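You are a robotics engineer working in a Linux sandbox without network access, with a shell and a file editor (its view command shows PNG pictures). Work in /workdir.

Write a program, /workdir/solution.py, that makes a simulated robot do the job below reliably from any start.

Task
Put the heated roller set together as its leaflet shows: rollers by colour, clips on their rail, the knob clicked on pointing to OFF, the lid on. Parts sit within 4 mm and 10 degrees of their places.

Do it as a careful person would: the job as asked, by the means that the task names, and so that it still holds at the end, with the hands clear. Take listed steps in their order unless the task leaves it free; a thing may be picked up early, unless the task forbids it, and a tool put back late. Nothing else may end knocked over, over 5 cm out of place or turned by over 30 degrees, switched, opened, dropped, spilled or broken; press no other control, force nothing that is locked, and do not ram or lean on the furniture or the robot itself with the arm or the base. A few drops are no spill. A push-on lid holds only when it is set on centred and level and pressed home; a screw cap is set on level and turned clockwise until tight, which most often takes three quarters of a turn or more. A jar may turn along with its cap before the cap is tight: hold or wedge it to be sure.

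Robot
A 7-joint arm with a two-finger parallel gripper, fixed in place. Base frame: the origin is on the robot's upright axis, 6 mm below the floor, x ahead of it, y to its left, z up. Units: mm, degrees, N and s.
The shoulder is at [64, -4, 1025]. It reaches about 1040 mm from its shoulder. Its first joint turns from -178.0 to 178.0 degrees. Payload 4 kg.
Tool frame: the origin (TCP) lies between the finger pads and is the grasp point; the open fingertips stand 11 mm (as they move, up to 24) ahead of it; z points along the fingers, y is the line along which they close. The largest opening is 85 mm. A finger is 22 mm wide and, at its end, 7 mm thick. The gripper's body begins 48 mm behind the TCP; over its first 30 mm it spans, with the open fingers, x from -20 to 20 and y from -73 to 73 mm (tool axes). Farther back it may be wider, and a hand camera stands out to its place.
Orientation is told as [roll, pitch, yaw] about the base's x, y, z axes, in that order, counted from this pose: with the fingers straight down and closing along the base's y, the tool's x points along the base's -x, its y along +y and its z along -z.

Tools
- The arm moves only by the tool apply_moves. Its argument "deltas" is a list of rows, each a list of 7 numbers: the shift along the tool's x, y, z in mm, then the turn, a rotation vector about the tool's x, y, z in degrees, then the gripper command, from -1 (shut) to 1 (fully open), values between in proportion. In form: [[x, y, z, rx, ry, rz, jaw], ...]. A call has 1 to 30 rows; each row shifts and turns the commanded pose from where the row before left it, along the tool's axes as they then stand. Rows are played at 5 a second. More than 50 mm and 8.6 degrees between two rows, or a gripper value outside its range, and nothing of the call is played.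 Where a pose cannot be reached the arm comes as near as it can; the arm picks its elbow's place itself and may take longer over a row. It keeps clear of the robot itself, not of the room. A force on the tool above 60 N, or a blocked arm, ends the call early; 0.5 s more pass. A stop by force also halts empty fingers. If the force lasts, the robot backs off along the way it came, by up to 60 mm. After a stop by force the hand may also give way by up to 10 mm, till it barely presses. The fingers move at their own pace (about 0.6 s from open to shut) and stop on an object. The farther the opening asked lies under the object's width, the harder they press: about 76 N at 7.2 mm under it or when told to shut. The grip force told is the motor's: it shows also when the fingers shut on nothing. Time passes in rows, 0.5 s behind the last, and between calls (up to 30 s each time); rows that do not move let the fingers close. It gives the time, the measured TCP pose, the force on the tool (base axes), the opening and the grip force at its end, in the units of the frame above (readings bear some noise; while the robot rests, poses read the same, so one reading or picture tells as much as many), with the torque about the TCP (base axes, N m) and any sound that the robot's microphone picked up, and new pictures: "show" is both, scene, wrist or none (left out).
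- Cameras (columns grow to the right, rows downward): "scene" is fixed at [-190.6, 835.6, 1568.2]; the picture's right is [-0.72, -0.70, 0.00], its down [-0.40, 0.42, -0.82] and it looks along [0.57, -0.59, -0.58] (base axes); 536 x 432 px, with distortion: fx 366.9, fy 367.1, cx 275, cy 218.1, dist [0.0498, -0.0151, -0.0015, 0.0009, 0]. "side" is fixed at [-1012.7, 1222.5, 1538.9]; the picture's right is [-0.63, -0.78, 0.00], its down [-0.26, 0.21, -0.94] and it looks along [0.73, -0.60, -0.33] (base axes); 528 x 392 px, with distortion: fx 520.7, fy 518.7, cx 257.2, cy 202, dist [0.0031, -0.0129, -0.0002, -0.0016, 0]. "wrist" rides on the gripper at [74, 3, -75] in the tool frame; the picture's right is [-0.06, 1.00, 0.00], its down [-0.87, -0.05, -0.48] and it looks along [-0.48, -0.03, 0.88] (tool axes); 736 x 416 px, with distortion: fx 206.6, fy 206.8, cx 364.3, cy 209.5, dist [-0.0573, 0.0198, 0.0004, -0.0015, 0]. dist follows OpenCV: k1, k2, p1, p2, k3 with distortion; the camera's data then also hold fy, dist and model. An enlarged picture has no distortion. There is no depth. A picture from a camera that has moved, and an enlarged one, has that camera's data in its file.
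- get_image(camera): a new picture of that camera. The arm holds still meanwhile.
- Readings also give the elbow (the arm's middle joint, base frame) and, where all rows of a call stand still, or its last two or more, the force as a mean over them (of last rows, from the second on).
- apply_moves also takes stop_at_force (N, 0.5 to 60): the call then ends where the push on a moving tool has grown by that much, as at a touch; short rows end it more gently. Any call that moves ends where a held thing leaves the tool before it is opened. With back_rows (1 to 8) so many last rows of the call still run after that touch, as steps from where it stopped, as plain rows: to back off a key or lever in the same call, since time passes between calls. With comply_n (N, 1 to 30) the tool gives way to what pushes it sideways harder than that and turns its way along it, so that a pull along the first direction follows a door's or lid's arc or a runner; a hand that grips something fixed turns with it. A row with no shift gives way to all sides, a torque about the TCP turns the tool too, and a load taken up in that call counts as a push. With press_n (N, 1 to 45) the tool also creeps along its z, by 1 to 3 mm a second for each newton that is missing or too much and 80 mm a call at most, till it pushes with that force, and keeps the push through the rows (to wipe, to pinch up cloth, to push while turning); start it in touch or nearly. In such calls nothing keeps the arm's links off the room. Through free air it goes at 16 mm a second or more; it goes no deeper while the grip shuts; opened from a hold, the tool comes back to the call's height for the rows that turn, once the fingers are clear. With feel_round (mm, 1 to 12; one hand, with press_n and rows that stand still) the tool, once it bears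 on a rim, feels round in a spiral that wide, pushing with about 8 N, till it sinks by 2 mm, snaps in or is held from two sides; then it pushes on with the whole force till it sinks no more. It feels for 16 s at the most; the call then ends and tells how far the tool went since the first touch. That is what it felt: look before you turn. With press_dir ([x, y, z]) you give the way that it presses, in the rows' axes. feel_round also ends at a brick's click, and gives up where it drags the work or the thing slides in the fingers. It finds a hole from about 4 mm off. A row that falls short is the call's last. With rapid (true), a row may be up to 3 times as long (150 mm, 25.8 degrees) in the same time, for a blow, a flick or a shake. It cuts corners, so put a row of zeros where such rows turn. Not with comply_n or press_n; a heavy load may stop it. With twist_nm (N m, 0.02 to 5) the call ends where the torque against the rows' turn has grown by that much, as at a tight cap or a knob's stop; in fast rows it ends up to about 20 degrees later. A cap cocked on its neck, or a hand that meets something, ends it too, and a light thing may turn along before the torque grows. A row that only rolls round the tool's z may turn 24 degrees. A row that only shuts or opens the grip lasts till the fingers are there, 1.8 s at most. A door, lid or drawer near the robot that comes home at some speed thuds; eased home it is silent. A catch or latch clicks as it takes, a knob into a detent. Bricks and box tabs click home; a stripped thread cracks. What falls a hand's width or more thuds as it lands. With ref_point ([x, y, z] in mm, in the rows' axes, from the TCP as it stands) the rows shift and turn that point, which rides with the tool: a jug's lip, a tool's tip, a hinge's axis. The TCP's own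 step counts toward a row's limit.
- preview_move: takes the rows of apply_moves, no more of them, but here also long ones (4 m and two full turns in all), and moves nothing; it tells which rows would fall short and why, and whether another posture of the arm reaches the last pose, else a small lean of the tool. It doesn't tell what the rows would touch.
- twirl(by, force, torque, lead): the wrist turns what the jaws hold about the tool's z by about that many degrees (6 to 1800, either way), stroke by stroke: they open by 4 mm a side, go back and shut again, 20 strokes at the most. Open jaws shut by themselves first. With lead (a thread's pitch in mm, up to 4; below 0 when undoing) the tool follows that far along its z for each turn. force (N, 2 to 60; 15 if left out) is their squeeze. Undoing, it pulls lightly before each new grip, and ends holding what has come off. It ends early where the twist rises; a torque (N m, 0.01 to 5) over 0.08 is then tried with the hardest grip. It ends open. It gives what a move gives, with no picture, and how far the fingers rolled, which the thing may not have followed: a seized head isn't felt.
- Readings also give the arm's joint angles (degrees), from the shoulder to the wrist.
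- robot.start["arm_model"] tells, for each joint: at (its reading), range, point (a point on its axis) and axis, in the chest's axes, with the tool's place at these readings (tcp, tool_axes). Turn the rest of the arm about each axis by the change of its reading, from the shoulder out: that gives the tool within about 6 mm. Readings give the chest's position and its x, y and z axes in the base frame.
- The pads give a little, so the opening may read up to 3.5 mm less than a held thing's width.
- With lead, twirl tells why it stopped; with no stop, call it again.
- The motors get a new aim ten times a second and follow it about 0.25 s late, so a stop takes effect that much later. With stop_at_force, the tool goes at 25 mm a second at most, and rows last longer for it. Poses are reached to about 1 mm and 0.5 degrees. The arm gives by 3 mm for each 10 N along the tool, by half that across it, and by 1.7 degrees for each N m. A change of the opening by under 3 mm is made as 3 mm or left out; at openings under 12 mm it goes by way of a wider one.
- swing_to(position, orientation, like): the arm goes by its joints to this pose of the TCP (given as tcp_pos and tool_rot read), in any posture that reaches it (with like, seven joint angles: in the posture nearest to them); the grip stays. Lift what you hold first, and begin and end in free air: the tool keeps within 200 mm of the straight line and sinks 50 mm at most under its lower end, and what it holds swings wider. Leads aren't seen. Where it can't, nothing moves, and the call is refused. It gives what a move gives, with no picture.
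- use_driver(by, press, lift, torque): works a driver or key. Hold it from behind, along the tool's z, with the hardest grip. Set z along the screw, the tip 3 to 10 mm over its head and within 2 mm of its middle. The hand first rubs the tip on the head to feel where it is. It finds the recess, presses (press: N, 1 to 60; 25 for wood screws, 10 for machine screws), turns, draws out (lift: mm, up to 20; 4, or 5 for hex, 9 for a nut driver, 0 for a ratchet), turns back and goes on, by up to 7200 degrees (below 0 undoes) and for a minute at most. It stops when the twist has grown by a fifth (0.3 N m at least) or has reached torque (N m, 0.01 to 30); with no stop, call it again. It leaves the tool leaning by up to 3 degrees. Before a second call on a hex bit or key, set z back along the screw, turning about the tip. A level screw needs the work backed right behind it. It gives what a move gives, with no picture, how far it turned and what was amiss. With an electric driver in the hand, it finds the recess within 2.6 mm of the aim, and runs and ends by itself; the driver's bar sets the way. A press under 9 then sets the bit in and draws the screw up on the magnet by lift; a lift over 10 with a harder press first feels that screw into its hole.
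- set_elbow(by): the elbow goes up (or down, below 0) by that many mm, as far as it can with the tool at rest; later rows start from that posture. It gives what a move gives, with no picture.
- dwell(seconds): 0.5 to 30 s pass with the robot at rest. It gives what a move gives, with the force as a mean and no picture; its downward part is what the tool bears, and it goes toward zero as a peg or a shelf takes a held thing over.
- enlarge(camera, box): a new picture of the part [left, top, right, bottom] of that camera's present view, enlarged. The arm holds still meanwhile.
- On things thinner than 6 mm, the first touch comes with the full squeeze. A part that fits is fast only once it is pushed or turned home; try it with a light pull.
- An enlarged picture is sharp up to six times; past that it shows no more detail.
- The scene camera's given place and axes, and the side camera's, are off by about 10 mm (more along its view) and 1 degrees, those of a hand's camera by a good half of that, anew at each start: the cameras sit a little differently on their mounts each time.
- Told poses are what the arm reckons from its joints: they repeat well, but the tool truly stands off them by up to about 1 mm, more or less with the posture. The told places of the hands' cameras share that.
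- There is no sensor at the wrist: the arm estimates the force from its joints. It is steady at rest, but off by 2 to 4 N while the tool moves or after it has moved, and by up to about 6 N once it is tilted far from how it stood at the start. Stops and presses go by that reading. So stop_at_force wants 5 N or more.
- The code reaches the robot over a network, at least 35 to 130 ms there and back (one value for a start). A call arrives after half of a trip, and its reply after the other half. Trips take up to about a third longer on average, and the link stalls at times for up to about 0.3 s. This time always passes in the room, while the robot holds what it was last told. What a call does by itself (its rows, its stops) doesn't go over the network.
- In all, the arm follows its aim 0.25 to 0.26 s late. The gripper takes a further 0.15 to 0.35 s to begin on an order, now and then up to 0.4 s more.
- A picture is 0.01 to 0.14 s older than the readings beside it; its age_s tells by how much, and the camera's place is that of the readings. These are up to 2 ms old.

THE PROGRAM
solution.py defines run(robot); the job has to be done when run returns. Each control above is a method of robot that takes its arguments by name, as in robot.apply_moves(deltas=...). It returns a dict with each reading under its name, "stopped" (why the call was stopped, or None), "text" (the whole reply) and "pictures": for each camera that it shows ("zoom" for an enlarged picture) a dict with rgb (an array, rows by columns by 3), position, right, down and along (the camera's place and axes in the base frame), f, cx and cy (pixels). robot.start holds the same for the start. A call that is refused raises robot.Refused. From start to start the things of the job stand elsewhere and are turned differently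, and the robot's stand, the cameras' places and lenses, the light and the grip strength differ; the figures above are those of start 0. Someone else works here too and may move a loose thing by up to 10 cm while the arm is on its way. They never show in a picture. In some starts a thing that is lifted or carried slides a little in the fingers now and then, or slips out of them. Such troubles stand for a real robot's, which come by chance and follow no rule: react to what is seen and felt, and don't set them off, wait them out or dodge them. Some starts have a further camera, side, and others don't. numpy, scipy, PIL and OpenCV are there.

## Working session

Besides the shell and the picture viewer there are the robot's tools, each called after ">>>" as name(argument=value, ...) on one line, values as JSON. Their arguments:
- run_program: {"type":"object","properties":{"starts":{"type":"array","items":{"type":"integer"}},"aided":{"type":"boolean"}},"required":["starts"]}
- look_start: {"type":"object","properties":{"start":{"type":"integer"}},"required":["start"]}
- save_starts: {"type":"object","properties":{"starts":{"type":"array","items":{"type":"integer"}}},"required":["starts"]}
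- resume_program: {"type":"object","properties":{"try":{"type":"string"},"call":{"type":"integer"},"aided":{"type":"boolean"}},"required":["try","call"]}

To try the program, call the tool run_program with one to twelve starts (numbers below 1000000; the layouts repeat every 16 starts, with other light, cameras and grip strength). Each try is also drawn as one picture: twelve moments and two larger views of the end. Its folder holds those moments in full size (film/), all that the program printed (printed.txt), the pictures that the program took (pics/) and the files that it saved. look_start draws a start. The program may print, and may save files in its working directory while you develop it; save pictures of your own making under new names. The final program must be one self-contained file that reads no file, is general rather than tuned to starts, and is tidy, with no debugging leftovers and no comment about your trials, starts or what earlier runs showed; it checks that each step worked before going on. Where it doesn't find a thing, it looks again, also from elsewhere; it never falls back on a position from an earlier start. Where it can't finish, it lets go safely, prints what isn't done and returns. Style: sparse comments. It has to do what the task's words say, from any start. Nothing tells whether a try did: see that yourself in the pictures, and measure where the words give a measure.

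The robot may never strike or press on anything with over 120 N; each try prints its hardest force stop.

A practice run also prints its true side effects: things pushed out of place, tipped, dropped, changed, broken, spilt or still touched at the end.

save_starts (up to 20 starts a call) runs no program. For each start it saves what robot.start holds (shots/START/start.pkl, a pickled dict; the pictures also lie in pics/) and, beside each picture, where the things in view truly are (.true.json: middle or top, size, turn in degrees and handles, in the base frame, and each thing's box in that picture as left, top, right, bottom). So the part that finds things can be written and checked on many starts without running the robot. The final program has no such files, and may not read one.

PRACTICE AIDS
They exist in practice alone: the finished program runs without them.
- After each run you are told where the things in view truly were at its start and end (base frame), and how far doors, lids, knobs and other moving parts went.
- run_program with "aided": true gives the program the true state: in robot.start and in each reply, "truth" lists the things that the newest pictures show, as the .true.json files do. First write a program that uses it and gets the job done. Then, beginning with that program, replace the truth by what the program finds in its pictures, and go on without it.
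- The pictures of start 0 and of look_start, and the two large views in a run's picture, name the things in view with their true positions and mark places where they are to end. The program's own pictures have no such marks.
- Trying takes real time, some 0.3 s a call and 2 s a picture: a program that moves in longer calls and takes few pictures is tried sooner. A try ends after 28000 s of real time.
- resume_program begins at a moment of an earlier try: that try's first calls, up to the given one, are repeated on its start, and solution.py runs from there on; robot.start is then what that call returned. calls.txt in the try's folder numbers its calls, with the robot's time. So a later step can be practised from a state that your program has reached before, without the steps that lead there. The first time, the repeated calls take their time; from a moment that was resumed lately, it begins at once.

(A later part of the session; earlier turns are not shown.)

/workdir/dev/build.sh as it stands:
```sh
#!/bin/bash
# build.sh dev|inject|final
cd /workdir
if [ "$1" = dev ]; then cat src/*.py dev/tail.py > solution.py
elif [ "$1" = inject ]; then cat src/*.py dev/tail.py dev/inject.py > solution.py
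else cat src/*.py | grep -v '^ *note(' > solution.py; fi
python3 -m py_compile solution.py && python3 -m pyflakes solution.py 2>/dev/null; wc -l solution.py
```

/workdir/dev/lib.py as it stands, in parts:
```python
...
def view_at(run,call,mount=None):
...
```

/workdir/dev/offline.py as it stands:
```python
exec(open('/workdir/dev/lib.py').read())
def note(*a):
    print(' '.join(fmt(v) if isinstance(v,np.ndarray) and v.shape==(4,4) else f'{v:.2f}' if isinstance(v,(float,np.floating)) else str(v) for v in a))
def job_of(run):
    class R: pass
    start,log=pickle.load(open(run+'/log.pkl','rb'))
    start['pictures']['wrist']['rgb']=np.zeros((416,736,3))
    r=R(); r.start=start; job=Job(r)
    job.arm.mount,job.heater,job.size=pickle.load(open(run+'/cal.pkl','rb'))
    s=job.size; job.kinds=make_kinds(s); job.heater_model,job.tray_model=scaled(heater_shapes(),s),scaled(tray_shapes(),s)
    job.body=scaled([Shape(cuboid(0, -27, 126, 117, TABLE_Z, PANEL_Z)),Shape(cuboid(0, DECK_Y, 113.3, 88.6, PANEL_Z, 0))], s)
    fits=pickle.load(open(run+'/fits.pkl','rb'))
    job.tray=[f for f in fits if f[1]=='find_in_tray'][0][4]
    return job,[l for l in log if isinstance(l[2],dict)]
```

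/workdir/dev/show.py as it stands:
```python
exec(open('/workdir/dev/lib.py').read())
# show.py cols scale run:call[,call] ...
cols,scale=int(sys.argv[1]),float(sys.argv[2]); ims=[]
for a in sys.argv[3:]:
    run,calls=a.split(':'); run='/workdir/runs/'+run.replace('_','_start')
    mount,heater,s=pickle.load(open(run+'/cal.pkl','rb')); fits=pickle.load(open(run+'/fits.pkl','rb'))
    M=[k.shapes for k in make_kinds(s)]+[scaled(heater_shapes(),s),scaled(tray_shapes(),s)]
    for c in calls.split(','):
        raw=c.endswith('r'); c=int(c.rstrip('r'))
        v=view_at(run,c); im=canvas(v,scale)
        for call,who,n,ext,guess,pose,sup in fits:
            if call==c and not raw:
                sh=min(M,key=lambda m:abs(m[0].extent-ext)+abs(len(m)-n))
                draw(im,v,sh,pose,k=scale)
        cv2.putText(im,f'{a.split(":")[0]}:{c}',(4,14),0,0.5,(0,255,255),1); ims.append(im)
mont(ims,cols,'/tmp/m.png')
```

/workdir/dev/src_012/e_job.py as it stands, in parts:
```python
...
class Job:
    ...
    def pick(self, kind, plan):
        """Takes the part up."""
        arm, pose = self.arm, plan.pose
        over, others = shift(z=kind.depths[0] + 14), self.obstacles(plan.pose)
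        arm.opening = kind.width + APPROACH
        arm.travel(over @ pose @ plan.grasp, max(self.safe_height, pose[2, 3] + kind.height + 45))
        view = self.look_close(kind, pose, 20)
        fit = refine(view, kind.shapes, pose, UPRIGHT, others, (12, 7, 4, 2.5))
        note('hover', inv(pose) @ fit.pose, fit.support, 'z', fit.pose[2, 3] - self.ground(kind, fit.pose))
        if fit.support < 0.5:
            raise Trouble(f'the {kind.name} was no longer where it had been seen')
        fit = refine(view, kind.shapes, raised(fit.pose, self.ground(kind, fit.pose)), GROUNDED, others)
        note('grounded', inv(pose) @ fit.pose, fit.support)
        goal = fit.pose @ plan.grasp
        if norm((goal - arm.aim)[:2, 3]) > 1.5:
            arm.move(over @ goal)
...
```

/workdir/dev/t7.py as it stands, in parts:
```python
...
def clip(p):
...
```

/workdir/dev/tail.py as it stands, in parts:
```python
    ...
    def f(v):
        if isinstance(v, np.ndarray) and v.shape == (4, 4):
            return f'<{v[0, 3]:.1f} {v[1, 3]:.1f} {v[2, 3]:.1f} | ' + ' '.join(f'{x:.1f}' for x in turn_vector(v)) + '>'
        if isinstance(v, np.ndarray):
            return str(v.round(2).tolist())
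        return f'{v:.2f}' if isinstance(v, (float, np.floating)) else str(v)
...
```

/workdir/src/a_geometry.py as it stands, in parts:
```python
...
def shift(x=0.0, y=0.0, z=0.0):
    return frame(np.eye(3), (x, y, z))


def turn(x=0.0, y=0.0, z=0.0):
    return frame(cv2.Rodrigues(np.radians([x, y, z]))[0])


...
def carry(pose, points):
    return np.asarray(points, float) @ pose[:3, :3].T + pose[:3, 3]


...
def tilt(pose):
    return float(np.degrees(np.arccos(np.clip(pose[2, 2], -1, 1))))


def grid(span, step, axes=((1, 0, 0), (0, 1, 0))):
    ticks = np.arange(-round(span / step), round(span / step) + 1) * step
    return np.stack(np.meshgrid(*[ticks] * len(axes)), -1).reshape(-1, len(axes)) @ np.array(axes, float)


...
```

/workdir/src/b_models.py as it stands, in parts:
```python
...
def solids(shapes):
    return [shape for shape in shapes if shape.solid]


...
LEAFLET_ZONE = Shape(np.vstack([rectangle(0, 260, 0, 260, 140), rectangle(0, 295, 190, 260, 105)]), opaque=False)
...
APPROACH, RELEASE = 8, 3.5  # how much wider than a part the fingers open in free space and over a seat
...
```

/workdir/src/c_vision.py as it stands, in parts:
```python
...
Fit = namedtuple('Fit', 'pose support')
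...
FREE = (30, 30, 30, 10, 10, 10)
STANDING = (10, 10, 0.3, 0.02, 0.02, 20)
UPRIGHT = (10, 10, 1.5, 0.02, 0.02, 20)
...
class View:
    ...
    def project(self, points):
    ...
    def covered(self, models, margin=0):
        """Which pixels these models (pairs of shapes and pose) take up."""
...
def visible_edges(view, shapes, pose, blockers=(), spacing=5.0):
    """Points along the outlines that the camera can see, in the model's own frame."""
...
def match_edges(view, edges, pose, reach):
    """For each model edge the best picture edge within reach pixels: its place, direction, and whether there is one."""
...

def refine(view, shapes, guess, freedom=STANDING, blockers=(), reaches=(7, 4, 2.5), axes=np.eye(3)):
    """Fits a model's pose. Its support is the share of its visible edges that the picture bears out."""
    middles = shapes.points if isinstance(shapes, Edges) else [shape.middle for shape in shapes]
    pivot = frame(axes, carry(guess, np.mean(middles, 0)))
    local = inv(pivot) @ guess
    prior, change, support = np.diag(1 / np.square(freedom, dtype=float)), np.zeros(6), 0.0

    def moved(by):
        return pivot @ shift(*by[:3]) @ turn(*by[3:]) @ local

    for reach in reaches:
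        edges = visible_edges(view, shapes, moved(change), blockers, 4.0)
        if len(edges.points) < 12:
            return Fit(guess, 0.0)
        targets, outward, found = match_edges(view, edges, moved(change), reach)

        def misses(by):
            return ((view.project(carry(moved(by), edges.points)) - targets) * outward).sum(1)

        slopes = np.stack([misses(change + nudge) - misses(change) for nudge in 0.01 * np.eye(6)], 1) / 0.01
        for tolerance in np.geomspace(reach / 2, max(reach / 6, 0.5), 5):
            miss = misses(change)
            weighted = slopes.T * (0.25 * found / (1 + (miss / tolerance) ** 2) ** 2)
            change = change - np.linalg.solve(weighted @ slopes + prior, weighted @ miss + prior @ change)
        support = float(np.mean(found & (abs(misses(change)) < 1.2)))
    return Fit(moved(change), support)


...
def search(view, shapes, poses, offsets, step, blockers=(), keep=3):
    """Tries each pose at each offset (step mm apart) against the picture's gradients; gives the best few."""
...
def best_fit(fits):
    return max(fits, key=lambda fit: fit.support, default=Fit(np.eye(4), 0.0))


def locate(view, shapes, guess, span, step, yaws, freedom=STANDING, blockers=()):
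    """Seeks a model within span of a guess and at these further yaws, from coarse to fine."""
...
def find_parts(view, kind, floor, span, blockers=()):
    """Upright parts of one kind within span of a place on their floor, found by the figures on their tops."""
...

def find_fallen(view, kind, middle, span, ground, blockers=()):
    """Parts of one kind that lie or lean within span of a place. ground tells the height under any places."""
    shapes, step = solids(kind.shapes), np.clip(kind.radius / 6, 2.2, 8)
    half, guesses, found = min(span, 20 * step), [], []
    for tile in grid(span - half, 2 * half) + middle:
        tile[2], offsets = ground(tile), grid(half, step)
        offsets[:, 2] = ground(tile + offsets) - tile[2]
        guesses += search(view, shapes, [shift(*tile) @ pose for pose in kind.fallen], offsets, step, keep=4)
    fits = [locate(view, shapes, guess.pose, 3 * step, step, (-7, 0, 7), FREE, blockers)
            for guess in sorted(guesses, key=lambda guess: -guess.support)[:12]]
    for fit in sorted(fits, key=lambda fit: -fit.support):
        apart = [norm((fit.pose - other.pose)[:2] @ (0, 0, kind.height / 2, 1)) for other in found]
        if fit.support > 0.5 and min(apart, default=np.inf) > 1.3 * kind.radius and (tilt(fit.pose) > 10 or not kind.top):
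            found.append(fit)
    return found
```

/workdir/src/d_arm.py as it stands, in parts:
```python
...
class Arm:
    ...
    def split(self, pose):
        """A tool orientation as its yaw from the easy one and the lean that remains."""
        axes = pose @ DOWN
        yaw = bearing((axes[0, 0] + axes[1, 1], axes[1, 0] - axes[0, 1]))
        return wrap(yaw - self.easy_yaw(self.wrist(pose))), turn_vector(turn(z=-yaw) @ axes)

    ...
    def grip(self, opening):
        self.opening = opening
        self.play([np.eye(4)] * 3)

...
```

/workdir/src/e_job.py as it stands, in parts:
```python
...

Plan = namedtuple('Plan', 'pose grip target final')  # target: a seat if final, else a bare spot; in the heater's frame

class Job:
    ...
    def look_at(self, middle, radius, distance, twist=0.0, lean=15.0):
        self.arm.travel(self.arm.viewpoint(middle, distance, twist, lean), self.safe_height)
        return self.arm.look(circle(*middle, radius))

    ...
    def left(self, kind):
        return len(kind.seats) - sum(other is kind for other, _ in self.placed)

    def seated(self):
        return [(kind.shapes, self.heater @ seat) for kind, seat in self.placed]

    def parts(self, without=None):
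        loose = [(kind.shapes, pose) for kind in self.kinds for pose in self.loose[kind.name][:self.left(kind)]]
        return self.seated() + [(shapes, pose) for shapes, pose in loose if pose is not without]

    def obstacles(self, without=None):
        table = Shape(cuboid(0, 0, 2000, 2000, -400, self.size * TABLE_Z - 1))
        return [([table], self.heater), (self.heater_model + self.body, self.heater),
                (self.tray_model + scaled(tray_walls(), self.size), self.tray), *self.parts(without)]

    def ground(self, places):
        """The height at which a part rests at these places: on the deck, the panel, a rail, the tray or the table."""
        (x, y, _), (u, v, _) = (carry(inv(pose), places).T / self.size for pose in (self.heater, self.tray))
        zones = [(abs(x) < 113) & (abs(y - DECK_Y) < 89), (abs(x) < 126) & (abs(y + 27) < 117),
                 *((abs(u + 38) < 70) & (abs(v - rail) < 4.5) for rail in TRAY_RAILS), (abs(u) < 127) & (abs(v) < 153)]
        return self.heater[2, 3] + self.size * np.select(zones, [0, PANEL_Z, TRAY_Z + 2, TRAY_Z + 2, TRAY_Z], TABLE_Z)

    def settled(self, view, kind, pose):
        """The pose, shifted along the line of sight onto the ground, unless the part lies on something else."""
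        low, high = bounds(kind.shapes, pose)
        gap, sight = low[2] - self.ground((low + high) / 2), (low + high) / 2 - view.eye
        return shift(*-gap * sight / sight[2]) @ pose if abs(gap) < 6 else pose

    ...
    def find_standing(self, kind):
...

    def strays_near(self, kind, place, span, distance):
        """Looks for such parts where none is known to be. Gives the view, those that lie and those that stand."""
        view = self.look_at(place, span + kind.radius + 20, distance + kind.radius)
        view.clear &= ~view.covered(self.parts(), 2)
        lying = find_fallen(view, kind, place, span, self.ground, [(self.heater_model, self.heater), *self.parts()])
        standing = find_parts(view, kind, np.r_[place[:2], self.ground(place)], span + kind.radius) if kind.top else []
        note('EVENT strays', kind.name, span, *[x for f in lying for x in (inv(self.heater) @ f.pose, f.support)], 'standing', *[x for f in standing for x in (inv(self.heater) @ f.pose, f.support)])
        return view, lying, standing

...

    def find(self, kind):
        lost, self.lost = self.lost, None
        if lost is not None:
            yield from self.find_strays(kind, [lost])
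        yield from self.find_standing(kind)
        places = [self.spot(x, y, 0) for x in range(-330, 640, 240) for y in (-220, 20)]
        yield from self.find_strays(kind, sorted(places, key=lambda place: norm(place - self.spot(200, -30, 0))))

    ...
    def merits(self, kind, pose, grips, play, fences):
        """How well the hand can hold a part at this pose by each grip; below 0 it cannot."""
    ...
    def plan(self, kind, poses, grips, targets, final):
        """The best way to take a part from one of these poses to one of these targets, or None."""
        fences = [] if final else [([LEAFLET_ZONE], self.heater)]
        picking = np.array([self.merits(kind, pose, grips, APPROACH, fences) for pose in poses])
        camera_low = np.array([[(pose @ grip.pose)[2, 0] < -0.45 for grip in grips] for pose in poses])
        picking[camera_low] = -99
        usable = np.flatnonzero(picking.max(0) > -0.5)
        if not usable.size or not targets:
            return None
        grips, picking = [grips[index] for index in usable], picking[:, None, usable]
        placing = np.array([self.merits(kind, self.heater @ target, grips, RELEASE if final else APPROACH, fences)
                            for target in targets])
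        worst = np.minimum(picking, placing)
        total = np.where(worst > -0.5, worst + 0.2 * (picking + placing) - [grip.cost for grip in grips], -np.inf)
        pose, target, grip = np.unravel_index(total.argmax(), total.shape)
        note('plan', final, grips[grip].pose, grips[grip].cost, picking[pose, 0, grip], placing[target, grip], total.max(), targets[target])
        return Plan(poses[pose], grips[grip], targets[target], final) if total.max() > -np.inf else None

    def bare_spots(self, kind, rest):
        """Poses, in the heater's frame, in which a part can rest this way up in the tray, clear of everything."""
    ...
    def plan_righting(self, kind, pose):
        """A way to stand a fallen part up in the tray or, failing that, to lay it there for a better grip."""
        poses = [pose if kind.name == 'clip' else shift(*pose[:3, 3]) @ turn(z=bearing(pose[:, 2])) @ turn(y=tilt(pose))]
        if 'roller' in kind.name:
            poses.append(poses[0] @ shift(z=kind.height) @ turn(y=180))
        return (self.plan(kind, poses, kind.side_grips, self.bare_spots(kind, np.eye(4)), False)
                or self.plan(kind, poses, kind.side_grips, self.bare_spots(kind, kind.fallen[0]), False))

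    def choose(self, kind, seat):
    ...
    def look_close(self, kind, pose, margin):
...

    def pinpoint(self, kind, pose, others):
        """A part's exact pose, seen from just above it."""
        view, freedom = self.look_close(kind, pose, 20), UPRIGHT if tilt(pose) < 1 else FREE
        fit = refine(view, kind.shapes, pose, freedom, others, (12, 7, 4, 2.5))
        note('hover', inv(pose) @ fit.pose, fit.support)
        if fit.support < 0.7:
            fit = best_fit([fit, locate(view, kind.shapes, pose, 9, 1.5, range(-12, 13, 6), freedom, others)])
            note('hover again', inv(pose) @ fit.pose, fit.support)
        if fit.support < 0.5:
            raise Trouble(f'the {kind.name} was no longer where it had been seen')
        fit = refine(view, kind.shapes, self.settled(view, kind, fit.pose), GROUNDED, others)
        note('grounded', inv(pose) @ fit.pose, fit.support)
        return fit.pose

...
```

View /tmp/m.png

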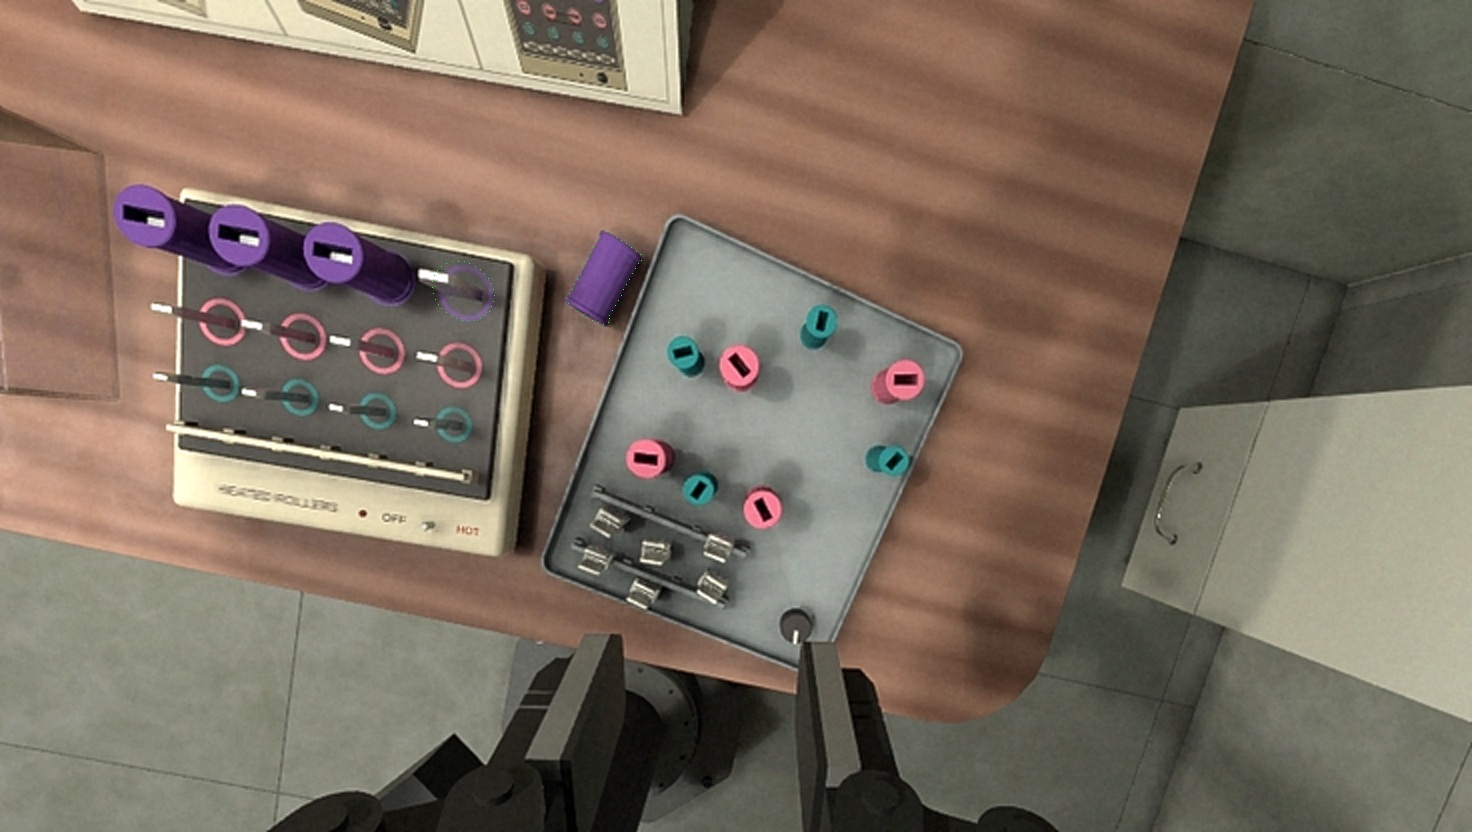

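```bash
cd /workdir && cat > dev/ed.py <<'E'
def sub(path, old, new, count=1):
    s=open(path).read()
    assert s.count(old)>=1, (path, old)
    open(path,'w').write(s.replace(old,new) if count==0 else s.replace(old,new,count))
def between(path, a, b, new):
    s=open(path).read()
    i=s.index(a); j=s.index(b,i) if b else len(s)
    open(path,'w').write(s[:i]+new+s[j:])
A,B,C,D,E_='/workdir/src/a_geometry.py','/workdir/src/b_models.py','/workdir/src/c_vision.py','/workdir/src/d_arm.py','/workdir/src/e_job.py'
E
python3 - <<'E'
exec(open('/workdir/dev/ed.py').read())
sub(C,'''def refine(view, shapes, guess, freedom=STANDING, blockers=(), reaches=(7, 4, 2.5), axes=np.eye(3)):
    """Fits a model's pose. Its support is the share of its visible edges that the picture bears out."""
''','''def refine(views, shapes, guess, freedom=STANDING, blockers=(), reaches=(7, 4, 2.5), axes=np.eye(3)):
    """Fits a model's pose to one view or several. Its support is the share of its visible edges that they bear out."""
    views = [views] if isinstance(views, View) else views
''')
between(C,'''        edges = visible_edges(view, shapes, moved(change), blockers, 4.0)''','''        slopes = np.stack(''','''        seen = [(view, visible_edges(view, shapes, moved(change), blockers, 4.0)) for view in views]
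        if min(len(edges.points) for _, edges in seen) < 12:
            return Fit(guess, 0.0)
        matches = [match_edges(view, edges, moved(change), reach) for view, edges in seen]
        targets, outward, found = map(np.concatenate, zip(*matches))

        def misses(by):
            pixels = np.vstack([view.project(carry(moved(by), edges.points)) for view, edges in seen])
            return ((pixels - targets) * outward).sum(1)

''')
between(C,'def find_fallen(',None,'''def find_fallen(views, kind, middle, span, ground, blockers=()):
    """Parts of one kind that lie or lean within span of a place. ground tells the height under any places."""
    shapes, step = solids(kind.shapes), np.clip(kind.radius / 6, 2.2, 8)
    half, fits, found = min(span, 20 * step), [], []
    for view in views:
        guesses = []
        for tile in grid(span - half, 2 * half) + middle:
            tile[2], offsets = ground(tile), grid(half, step)
            offsets[:, 2] = ground(tile + offsets) - tile[2]
            guesses += search(view, shapes, [shift(*tile) @ pose for pose in kind.fallen], offsets, step, keep=6)
        for guess in sorted(guesses, key=lambda guess: -guess.support)[:18]:
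            fit = locate(view, shapes, guess.pose, 3 * step, step, (-7, 0, 7), FREE, blockers)
            fits.append(refine(views, shapes, fit.pose, FREE, blockers, (18, 12, 7, 4, 2.5)) if views[1:] else fit)
    for fit in sorted(fits, key=lambda fit: -fit.support):
        apart = [norm((fit.pose - other.pose)[:2] @ (0, 0, kind.height / 2, 1)) for other in found]
        if fit.support > 0.5 and min(apart, default=np.inf) > 1.3 * kind.radius:
            found.append(fit)
    return [fit for fit in found if tilt(fit.pose) > 8 or not kind.top]


''')
between(E_,'    def strays_near(','    def find(self','''    def strays_near(self, kind, place, span, *sides):
        """Looks from these sides for such parts where none is known to be. Gives those that lie and those that stand."""
        views = [self.look_at(place, span + kind.radius + 20, *side) for side in sides]
        for view in views:
            view.clear &= ~view.covered(self.parts(), 2)
        lying = find_fallen(views, kind, place, span, self.ground, self.obstacles()[1:])
        standing = find_parts(views[0], kind, np.r_[place[:2], self.ground(place)], span + kind.radius) if kind.top else []
        note('EVENT strays', kind.name, span, *[x for f in lying for x in (carry(inv(self.heater) @ f.pose, (0, 0, kind.height / 2)).round(), round(tilt(f.pose)), f.support)], 'standing', *[x for f in standing for x in (inv(self.heater) @ f.pose, f.support)])
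        return lying, standing

    def find_strays(self, kind, places):
        """Takes stock of the other parts, then yields each stray one round these places that a close look bears out."""
        self.loose[kind.name] = []
        for other in {other.height: other for other in self.kinds if self.left(other)}.values():
            if kind.name != 'lid':
                next(self.find_standing(other))
        far, near = 320 + kind.radius, 180 + kind.radius
        for place in places:
            lying, standing = self.strays_near(kind, np.r_[place[:2], self.ground(place)], 130, (far, 0, 15))
            for rough in lying[:3] + standing[:2]:
                middle = carry(rough.pose, (0, 0, kind.height / 2))
                lies, stands = self.strays_near(kind, middle, 20, (near, 50, -3), (near, -50, -3))
                if best_fit(stands or lies).support > 0.6:
                    yield [best_fit(stands or lies).pose]

''')
sub(E_,'''        view, freedom = self.look_close(kind, pose, 20), UPRIGHT if tilt(pose) < 1 else FREE
        fit = refine(view, kind.shapes, pose, freedom,''','''        view = self.look_close(kind, pose, 20)
        fit = refine(view, kind.shapes, pose, UPRIGHT,''')
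sub(E_,'range(-12, 13, 6), freedom, others','range(-12, 13, 6), UPRIGHT, others')
E
cat > /tmp/t.py <<'E'
exec(open('/workdir/dev/offline.py').read())
run='runs/012_start17'; t=time.time()
job,log=job_of(run)
kind=job.kinds[0]; job.placed=[(kind,s) for s in kind.seats[:3]]
v=view_at(run,60)
floor=carry(job.tray,job.size*np.array([0,45,4.5]))
for k in job.kinds[:3]:
    job.loose[k.name]=[job.settled(v,k,f.pose) for f in find_parts(v,k,floor,170,[(job.body,job.heater),*job.seated()])]
pose=job.heater@shift(155,80,-46.7*job.size)@turn(z=72)@kind.fallen[0]
print(pose[:3,3],len(job.bare_spots(kind,np.eye(4))),len(job.bare_spots(kind,kind.fallen[0])))
for fences in ([],[([LEAFLET_ZONE],job.heater)]):
    m=job.merits(kind,pose,kind.side_grips,APPROACH,fences); print((m>-99).sum(),m.max(),(m>0).sum())
t=time.time(); p=job.plan_righting(kind,pose); print('righting',time.time()-t)
if p:
    for q in (p.pose,job.heater@p.target): print(job.arm.split(q@p.grip.pose),np.degrees(np.arcsin((q@p.grip.pose)[2,0])))
E
python3 /tmp/t.py
```

```text
[462.72706283 399.13807644 694.41249324] 132 120
175 3.7172906254689195 104
175 3.69849796622195 18
plan False <19.7 -0.0 41.7 | -163.1 0.0 76.1> 3.25 -0.35 4.55 -2.76 <314.2 -133.5 -38.7 | 0.0 0.0 -12.2>
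righting 1.300440788269043
(-29.99345072687086, array([-1.92080236e-14,  4.00000000e+01,  3.22011474e-14])) 40.000000000000014
(-51.74041156517717, array([-1.02422563e-14, -5.00000000e+01, -2.03384420e-14])) -50.0
```

```bash
cd /workdir && python3 - <<'E'
exec(open('/workdir/dev/ed.py').read())
sub(E_,"Plan = namedtuple('Plan', 'pose grip target final')","Plan = namedtuple('Plan', 'merit pose grip target final')")
sub(E_,"return Plan(poses[pose], grips[grip],","return Plan(total.max(), poses[pose], grips[grip],")
sub(E_,'''        return (self.plan(kind, poses, kind.side_grips, self.bare_spots(kind, np.eye(4)), False)
                or self.plan(kind, poses, kind.side_grips, self.bare_spots(kind, kind.fallen[0]), False))
''','''        stand, lay = (self.plan(kind, poses, kind.side_grips, self.bare_spots(kind, rest), False)
                      for rest in (np.eye(4), kind.fallen[0]))
        return lay if not stand or lay and lay.merit > stand.merit + 3.5 else stand
''')
E
python3 /tmp/t.py && dev/build.sh dev
```

```text
[462.72706283 399.13807644 694.41249324] 132 120
175 3.7172906254689195 104
175 3.69849796622195 18
plan False <19.7 -0.0 41.7 | -163.1 0.0 76.1> 3.25 -0.35 4.55 -2.76 <314.2 -133.5 -38.7 | 0.0 0.0 -12.2>
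plan False <-19.2 0.0 28.9 | 90.0 -0.0 155.9> 3.45 3.40 5.00 1.63 <336.0 -162.7 -22.2 | -82.2 59.9 82.2>
righting 3.396714210510254
(-26.188285604228128, array([3.51303639e-15, 3.00000000e+01, 1.27270815e-14])) 29.999999999999993
(59.189310290001515, array([7.45083452e-15, 3.00000000e+01, 3.77689412e-15])) 29.999999999999993
1400 solution.py
```

>>> run_program(starts=[17], aided=true)

```text
start 17: the program ran to its end; ended at 602 s after 345 calls; force stops 0; side effects: none; picture: runs/013_start17/film.png
truly, at the start (base frame, mm): roller heater middle [306.0, 455.0, 721.0], turned -48.0 degrees; large hair roller middle [574.0, 325.0, 709.0], turned -116.0 degrees; large hair roller middle [536.0, 161.0, 709.0], turned -94.0 degrees; large hair roller middle [534.0, 224.0, 709.0], turned 96.0 degrees; large hair roller middle [546.0, 387.0, 709.0], turned 94.0 degrees; medium hair roller middle [438.0, 288.0, 709.0], turned -45.0 degrees; medium hair roller middle [611.0, 222.0, 709.0], turned -37.0 degrees; medium hair roller middle [527.0, 297.0, 709.0], turned 92.0 degrees; medium hair roller middle [479.0, 211.0, 709.0], turned 79.0 degrees; small hair roller middle [588.0, 286.0, 709.0], turned 39.0 degrees; small hair roller middle [453.0, 249.0, 709.0], turned 18.0 degrees; small hair roller middle [502.0, 327.0, 709.0], turned 157.0 degrees; small hair roller middle [572.0, 182.0, 709.0], turned 11.0 degrees; roller clip middle [357.0, 255.0, 702.0], turned 119.0 degrees; roller clip middle [368.0, 214.0, 700.0], turned 114.0 degrees; roller clip middle [412.0, 185.0, 700.0], turned 109.0 degrees
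truly, at the end (base frame, mm): roller heater middle [306.0, 455.0, 721.0], turned -48.0 degrees; large hair roller middle [308.0, 560.0, 748.0], turned 133.0 degrees; large hair roller middle [343.0, 522.0, 748.0], turned -48.0 degrees; large hair roller middle [377.0, 485.0, 748.0], turned -48.0 degrees; large hair roller middle [411.0, 447.0, 748.0], turned -49.0 degrees; medium hair roller middle [377.0, 414.0, 748.0], turned -47.0 degrees; medium hair roller middle [342.0, 452.0, 748.0], turned -48.0 degrees; medium hair roller middle [308.0, 490.0, 748.0], turned 131.0 degrees; medium hair roller middle [273.0, 528.0, 748.0], turned 131.0 degrees; small hair roller middle [312.0, 425.0, 748.0], turned -49.0 degrees; small hair roller middle [244.0, 501.0, 748.0], turned -48.0 degrees; small hair roller middle [278.0, 463.0, 748.0], turned 133.0 degrees; small hair roller middle [346.0, 387.0, 748.0], turned -48.0 degrees; roller clip middle [260.0, 434.0, 740.0], turned 132.0 degrees; roller clip middle [281.0, 411.0, 740.0], turned 132.0 degrees; roller clip middle [239.0, 458.0, 740.0], turned 132.0 degrees
The set is put together.
```

```bash
cd /workdir && python3 dev/digest.py 013; grep -E 'pressed|CHECK (knob|lid)|hover again' runs/013_start17/notes.txt; grep grounded runs/013_start17/notes.txt | awk '{print $3,$4,$5,$9,$10}' | tr '\n' ';'; dev/build.sh inject
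```

```text
== 013_start17 checks 21 [345] real 747 cpu 62 | The set is put together.
   ref x -0.5..0.3 y -0.1+-0.3 sup>=0.37; still>=0.51 gain<=0.27 travel<=0.7; entry err max 0.9
[261] hover again <-0.3 -0.5 1.0 | -0.0 0.0 -0.5> 0.70
[293] hover again <-0.2 -0.1 0.5 | 0.0 0.0 -0.3> 0.62
[321] CHECK knob <-0.0 0.6 0.1 | 0.0 -0.0 0.3> 0.51
[324] pressed 0.79 [-3.3, -1.4, 19.2] 
[325] pressed -0.21 [-4.5, -4.2, 29.1] snap
[328] CHECK knob <-0.1 -0.0 0.4 | -0.1 0.0 2.4> 0.74
[344] CHECK lid <-0.4 0.1 0.1 | 0.1 0.3 -0.1> 0.70
<-0.2 0.1 0.0 0.0> 0.84;<0.1 -0.1 -0.0 0.0> 0.80;<0.5 -0.4 -0.0 -0.4> 0.77;<0.6 0.1 0.0 -0.1> 0.77;<-0.2 -0.3 -0.0 0.0> 0.81;<0.4 0.0 -0.0 0.0> 0.82;<0.3 -0.1 -0.0 0.4> 0.86;<0.2 -0.2 -0.0 -0.7> 0.81;<0.2 0.1 -0.0 -0.8> 0.86;<0.0 -0.3 -0.0 -0.5> 0.85;<0.3 -0.0 0.0 0.2> 0.85;<-0.2 0.4 -0.0 0.5> 0.84;<0.4 0.1 0.0 -0.4> 0.87;<0.0 0.1 0.0 -0.4> 0.79;<0.2 -0.1 0.0 -0.3> 0.85;<-0.2 0.1 0.0 -0.7> 0.61;<0.2 -0.1 0.0 -0.2> 0.78;<-0.2 0.2 0.0 -0.4> 0.63;<-0.6 0.0 0.0 0.9> 0.70;<-0.2 0.3 0.1 0.0> 0.93;1438 solution.py
```

>>> run_program(starts=[18], aided=true)

```text
start 18: the program ran to its end; ended at 2694 s after 1179 calls; force stops 0; side effects: hr large3 was dropped, not set down; picture: runs/014_start18/film.png
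truly, at the start (base frame, mm): roller heater middle [279.0, 438.0, 698.0], turned -56.0 degrees; large hair roller middle [502.0, 332.0, 687.0], turned -78.0 degrees; large hair roller middle [455.0, 186.0, 687.0], turned -122.0 degrees; large hair roller middle [500.0, 238.0, 687.0], turned -58.0 degrees; large hair roller middle [467.0, 386.0, 687.0], turned 96.0 degrees; medium hair roller middle [369.0, 307.0, 687.0], turned 168.0 degrees; medium hair roller middle [563.0, 244.0, 687.0], turned -105.0 degrees; medium hair roller middle [474.0, 279.0, 687.0], turned -101.0 degrees; medium hair roller middle [445.0, 236.0, 687.0], turned -5.0 degrees; small hair roller middle [524.0, 274.0, 687.0], turned -142.0 degrees; small hair roller middle [411.0, 249.0, 687.0], turned 108.0 degrees; small hair roller middle [449.0, 349.0, 687.0], turned 9.0 degrees; small hair roller middle [543.0, 201.0, 687.0], turned -172.0 degrees; roller clip middle [307.0, 246.0, 677.0], turned 122.0 degrees; roller clip middle [334.0, 224.0, 679.0], turned 124.0 degrees; roller clip middle [351.0, 169.0, 677.0], turned 128.0 degrees
truly, at the end (base frame, mm): roller heater middle [278.0, 438.0, 698.0], turned -56.0 degrees; large hair roller middle [349.0, 457.0, 724.0], turned 125.0 degrees; large hair roller middle [303.0, 491.0, 712.0], turned 34.0 degrees; large hair roller middle [293.0, 539.0, 724.0], turned -55.0 degrees; large hair roller middle [483.0, 374.0, 675.0], turned 41.0 degrees; medium hair roller middle [340.0, 391.0, 724.0], turned 124.0 degrees; medium hair roller middle [256.0, 513.0, 724.0], turned 124.0 degrees; medium hair roller middle [460.0, 186.0, 672.0], turned 150.0 degrees; medium hair roller middle [312.0, 432.0, 724.0], turned -55.0 degrees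; small hair roller middle [308.0, 369.0, 724.0], turned 124.0 degrees; small hair roller middle [280.0, 409.0, 724.0], turned 125.0 degrees; small hair roller middle [224.0, 491.0, 724.0], turned -56.0 degrees; small hair roller middle [252.0, 450.0, 724.0], turned 124.0 degrees; roller clip middle [266.0, 375.0, 716.0], turned 124.0 degrees; roller clip middle [249.0, 399.0, 716.0], turned 124.0 degrees; roller clip middle [197.0, 473.0, 716.0], turned 123.0 degrees
GAVE UP purple roller
GAVE UP purple roller
GAVE UP pink roller
GAVE UP clip
GAVE UP knob
GAVE UP lid
The set is put together.
```

```bash
cd /workdir && cat > dev/events.py <<'E'
import sys,re
for a in sys.argv[1:]:
    a,*rg=a.split(':'); lo,hi=(map(int,rg[0].split('-')) if rg else (0,99999))
    print('==',a)
    for l in open('/workdir/runs/'+a.replace('_','_start')+'/notes.txt'):
        if not lo<=int(l[1:l.index(']')])<=hi: continue
        if re.search(r'EVENT strays.* \d+ standing$',l.strip()): continue
        if re.search('EVENT|TROUBLE|plan False|REFUSED',l):
            l=l.replace('EVENT ','').replace('.0,',',').replace('.0]',']').replace(' roller','')
            if 'plan False' in l: l=re.sub(r'<[^>]*>','',l)
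            print(l.strip()[:170])
E
python3 dev/events.py 014_18 | head -120
```

```text
== 014_18
[26] INJECTED drop purple 5 13
[26] TROUBLE injected drop <133.3 98.4 124.6 | -139.4 -113.6 -0.0> 26.80
[41] strays purple 130 [71, 42, 2] 29 1.00 [168, 108, -23] 87 0.91 [28, 45, 12] 28 0.72 standing
[49] strays purple 20 [169, 108, -22] 90 0.80 standing
[53] strays purple 20 [18, 35, -5] 47 0.63 standing
[53] plan False  1.45 4.49 4.41 4.74
[58] TROUBLE the fingers missed the purple <25.9 47.2 27.7 | -157.7 -83.2 -4.5> 39.60
[85] INJECTED drop purple 19 23
[85] TROUBLE injected drop <4.3 40.5 125.4 | 168.9 61.9 0.1> 26.40
[100] strays purple 130 [79, 41, 5] 28 1.00 [-34, 23, 10] 76 0.86 [170, 108, -26] 90 0.71 standing
[104] strays purple 20 [86, 42, -9] 42 0.53 standing
[108] strays purple 20 [-32, 24, 16] 90 0.74 standing
[112] strays purple 20 [168, 108, -21] 91 0.70 standing
[141] TROUBLE the purple would not go onto its seat <-25.9 45.7 84.5 | -46.7 173.6 0.6> 31.60
[145] set down <0.2 -0.5 -0.6 | 0.1 0.0 -0.2> [0.8, -1.8, 2.9] [39.6, 55.2, 5.9, 83.6, -7.3, 41.7, -78.1]
[176] TROUBLE the purple would not go onto its seat <-23.0 43.7 83.5 | -67.2 -160.0 -3.8> 30.80
[179] set down <0.9 -0.1 -0.7 | 0.0 0.4 0.2> [-0.4, -1, 4.4] [25.7, 53.9, -15.4, 91.4, 19.6, 30.9, 7.4]
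[210] TROUBLE the purple would not go onto its seat <-24.5 44.7 79.6 | -24.2 -175.7 -1.0> 30.40
[213] set down <0.7 -0.3 -1.2 | -0.1 -0.1 -0.2> [0, -1.4, -0.4] [23.3, 57.5, -21.2, 85.2, 25, 40.4, 37.4]
[244] TROUBLE the purple would not go onto its seat <-24.7 47.1 89.9 | -155.4 -88.4 -2.7> 30.40
[247] set down <-0.1 0.0 -0.3 | -0.1 0.2 -0.1> [-1.1, -2, 3.7] [39.7, 55.1, 4.3, 85.7, -2.6, 37.8, -48]
[278] TROUBLE the purple would not go onto its seat <-18.7 45.5 82.5 | 0.2 -157.9 -0.9> 31.60
[281] set down <-0.4 -0.9 -1.0 | -0.3 -0.2 0.1> [1.5, -1.1, 3.8] [1.6, 64.6, -40, 86.2, 21.9, 38.3, 74.5]
[312] TROUBLE the purple would not go onto its seat <-17.2 41.8 81.1 | -37.0 -141.8 -11.8> 31.60
[315] set down <-0.7 -0.5 -0.2 | 0.0 0.0 -0.2> [1, -0.8, 3.8] [-6.3, 63.6, -39.8, 104.8, 24.1, 7.4, 49.8]
[346] TROUBLE the purple would not go onto its seat <-31.7 38.6 90.1 | -149.1 -62.5 -44.1> 30.80
[349] set down <-0.1 -0.5 0.6 | 0.1 -0.0 -0.1> [1, -0.6, 2.5] [77.6, 61.6, 37.4, 99.5, 0.7, 19.4, -82.1]
[381] TROUBLE the purple would not go onto its seat <-25.4 46.8 84.4 | -179.5 0.1 0.2> 31.60
[384] set down <0.5 -0.9 -0.3 | -0.2 -0.1 0.1> [0, -1.6, 4.5] [46.1, 55.7, 17.7, 84.4, -21.6, 43, -93.5]
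[387] GAVE UP the purple could not be seated
[420] strays purple 130 [69, 50, 0] 28 1.00 [-33, 17, 13] 90 0.88 [168, 108, -23] 91 0.87 standing
[428] strays purple 20 [-31, 18, 15] 90 0.64 standing
[432] strays purple 20 [168, 108, -22] 90 0.90 standing
[433] unfold True [79.1, 31.5, 31.6, 145, 12.2, -12.6, -47.2]
[436] GAVE UP a pose was out of reach
[462] INJECTED drop pink 10 26
[462] TROUBLE injected drop <165.0 34.8 125.2 | -60.0 -169.5 0.4> 20.00
[477] strays pink 130 [73, -1, 9] 28 0.92 [209, 31, -44] 90 0.90 [162, 97, 38] 93 0.67 [168, 113, -29] 74 0.61 [32, 2, 18] 28 0.58 standing
[485] strays pink 20 [206, 33, -25] 90 0.61 standing
[485] plan False  2.45 3.02 2.84 1.56
[485] plan False  1.50 4.97 5.00 5.46
[494] set down <0.0 0.3 0.5 | 0.1 0.0 -0.2> [0.5, -2.1, 6] [18.7, 51.6, -9.8, 106.7, 20.1, 23.2, 16.5]
[524] TROUBLE the pink would not go onto its seat <-24.6 1.3 74.3 | 141.8 109.0 -3.0> 25.60
[527] set down <-0.5 -0.2 -1.6 | 0.0 0.0 -0.1> [0.8, -1.4, 1.7] [38.2, 48.9, -10.6, 105.6, 17.8, 29.6, 2.5]
[558] TROUBLE the pink would not go onto its seat <-23.5 -2.0 83.6 | -67.7 -163.0 -2.6> 24.80
[561] set down <0.9 0.6 0.5 | -0.2 -0.1 0.4> [1.3, -2, 1.4] [42.3, 47.5, 12.3, 106.5, -12.1, 26.7, -72.6]
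[592] TROUBLE the pink would not go onto its seat <-26.0 0.7 77.0 | 109.6 142.8 0.0> 25.60
[595] set down <0.5 -0.5 -0.2 | -0.0 -0.0 -0.1> [0.5, 0.6, 0.9] [34.5, 48.3, -15.3, 108, 25.2, 27.2, 26.4]
[626] TROUBLE the pink would not go onto its seat <-24.5 -0.5 80.1 | -68.9 166.2 0.4> 24.80
[630] set down <0.2 -0.6 -0.1 | 0.0 0.3 0.0> [0.1, -1.7, 4.8] [42.2, 46.7, -4.7, 108.5, 8.6, 25, -19.2]
[661] TROUBLE the pink would not go onto its seat <-25.1 -8.7 75.5 | -108.7 -108.1 -32.3> 25.60
[664] set down <0.8 0.1 -0.4 | 0.1 -0.1 0.0> [1.9, 0.4, 2.8] [-3.7, 62.8, -43, 132.6, -19.2, -25.6, 82.3]
[695] TROUBLE the pink would not go onto its seat <-17.0 -5.2 76.2 | -38.0 -142.4 -11.6> 25.60
[698] set down <-0.0 -0.8 -0.9 | 0.0 -0.1 0.1> [-0.9, -1.5, 3.4] [88, 64.8, 51.4, 115.4, -43.3, 17.6, -50]
[729] TROUBLE the pink would not go onto its seat <-30.2 -2.8 77.9 | -165.3 -44.5 -32.1> 25.60
[732] set down <-0.2 -1.0 -0.7 | -0.0 0.1 -0.2> [0.3, -0.5, 1.2] [66.3, 46.4, 14.7, 128.2, -17.8, -11.3, -22.2]
[735] GAVE UP the pink could not be seated
[793] INJECTED drop teal 4 20
[793] TROUBLE injected drop <275.2 86.5 126.6 | 63.9 168.0 0.0> 14.80
[808] strays teal 130 [185, 129, 19] 29 0.59 [156, 129, 2] 27 0.55 standing
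[842] INJECTED drop teal 9 12
[842] TROUBLE injected drop <41.9 -37.2 125.5 | 167.2 66.8 0.0> 14.80
[857] strays teal 130 [-71, -38, 22] 28 0.84 [33, -39, 24] 22 0.82 [105, -179, -12] 30 0.67 [56, -41, 11] 48 0.58 [138, -112, -8] 29 0.52 [40, -50, 27] 28 0.52 standing <
[861] strays teal 20 [-80, -39, -3] 26 0.60 [-63, -40, 5] 50 0.53 standing
[865] strays teal 20 standing <41.6 -38.6 -0.4 | -0.0 0.0 168.1> 0.80
[905] INJECTED drop clip 5 13
[905] TROUBLE injected drop <153.3 -57.2 112.6 | -128.1 -126.2 0.1> 11.20
[918] strays clip 130 [130, -108, -29] 125 0.56 [2, -66, 16] 93 0.53 [127, 11, -24] 179 0.53 [127, 62, -24] 54 0.53 standing
[1024] strays clip 130 [137, 122, -31] 54 0.60 [38, 67, 19] 55 0.57 [125, -38, -23] 54 0.57 [135, -78, -33] 125 0.56 standing
[1037] unfold True [84.4, 28.2, 27.9, 144.8, 26.4, -2.8, -69.7]
[1040] GAVE UP a pose was out of reach
[1050] INJECTED drop knob 8 13
[1050] TROUBLE injected drop <160.5 -97.7 93.1 | -126.6 -127.9 -0.1> 17.60
[1062] strays knob 130 [142, -139, -19] 88 0.88 [113, -88, -29] 90 0.79 [121, 32, -28] 91 0.68 [100, -6, 8] 86 0.66 [122, -23, -24] 89 0.63 standing
[1086] strays knob 130 [-3, 23, 7] 94 0.86 [120, -88, -22] 94 0.76 [96, -2, 2] 177 0.74 [96, -37, 15] 90 0.66 [121, -58, -21] 86 0.65 standing
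[1098] strays knob 20 [93, -2, 2] 95 0.54 standing
[1099] unfold True [65.7, 25.9, -1.4, 144.7, 108, 15.4, -151.8]
[1102] GAVE UP a pose was out of reach
[1112] INJECTED drop lid 12 15
[1112] TROUBLE injected drop <-15.6 -11.0 161.3 | -1.1 180.0 -0.2> 6.80
[1119] strays lid 130 [9, 109, -1] 2 0.55 standing
[1137] strays lid 130 [17, -16, 46] 4 0.71 standing
[1141] strays lid 20 [6, -21, 59] 23 0.52 standing
[1145] strays lid 130 [257, -21, 23] 13 0.56 [441, 36, 29] 17 0.52 standing
[1159] strays lid 130 [42, -257, -4] 3 0.57 standing
[1165] strays lid 130 [635, 104, -7] 5 0.53 standing
[1171] strays lid 130 [509, -59, 34] 21 0.56 standing
[1179] GAVE UP no lid was found that could be gripped
```

```bash
cd /workdir && python3 dev/show.py 3 0.72 014_18:100r,106r,108r,110r,483r,485r,918r,1062r,1119r
```

```text
(no output)
```

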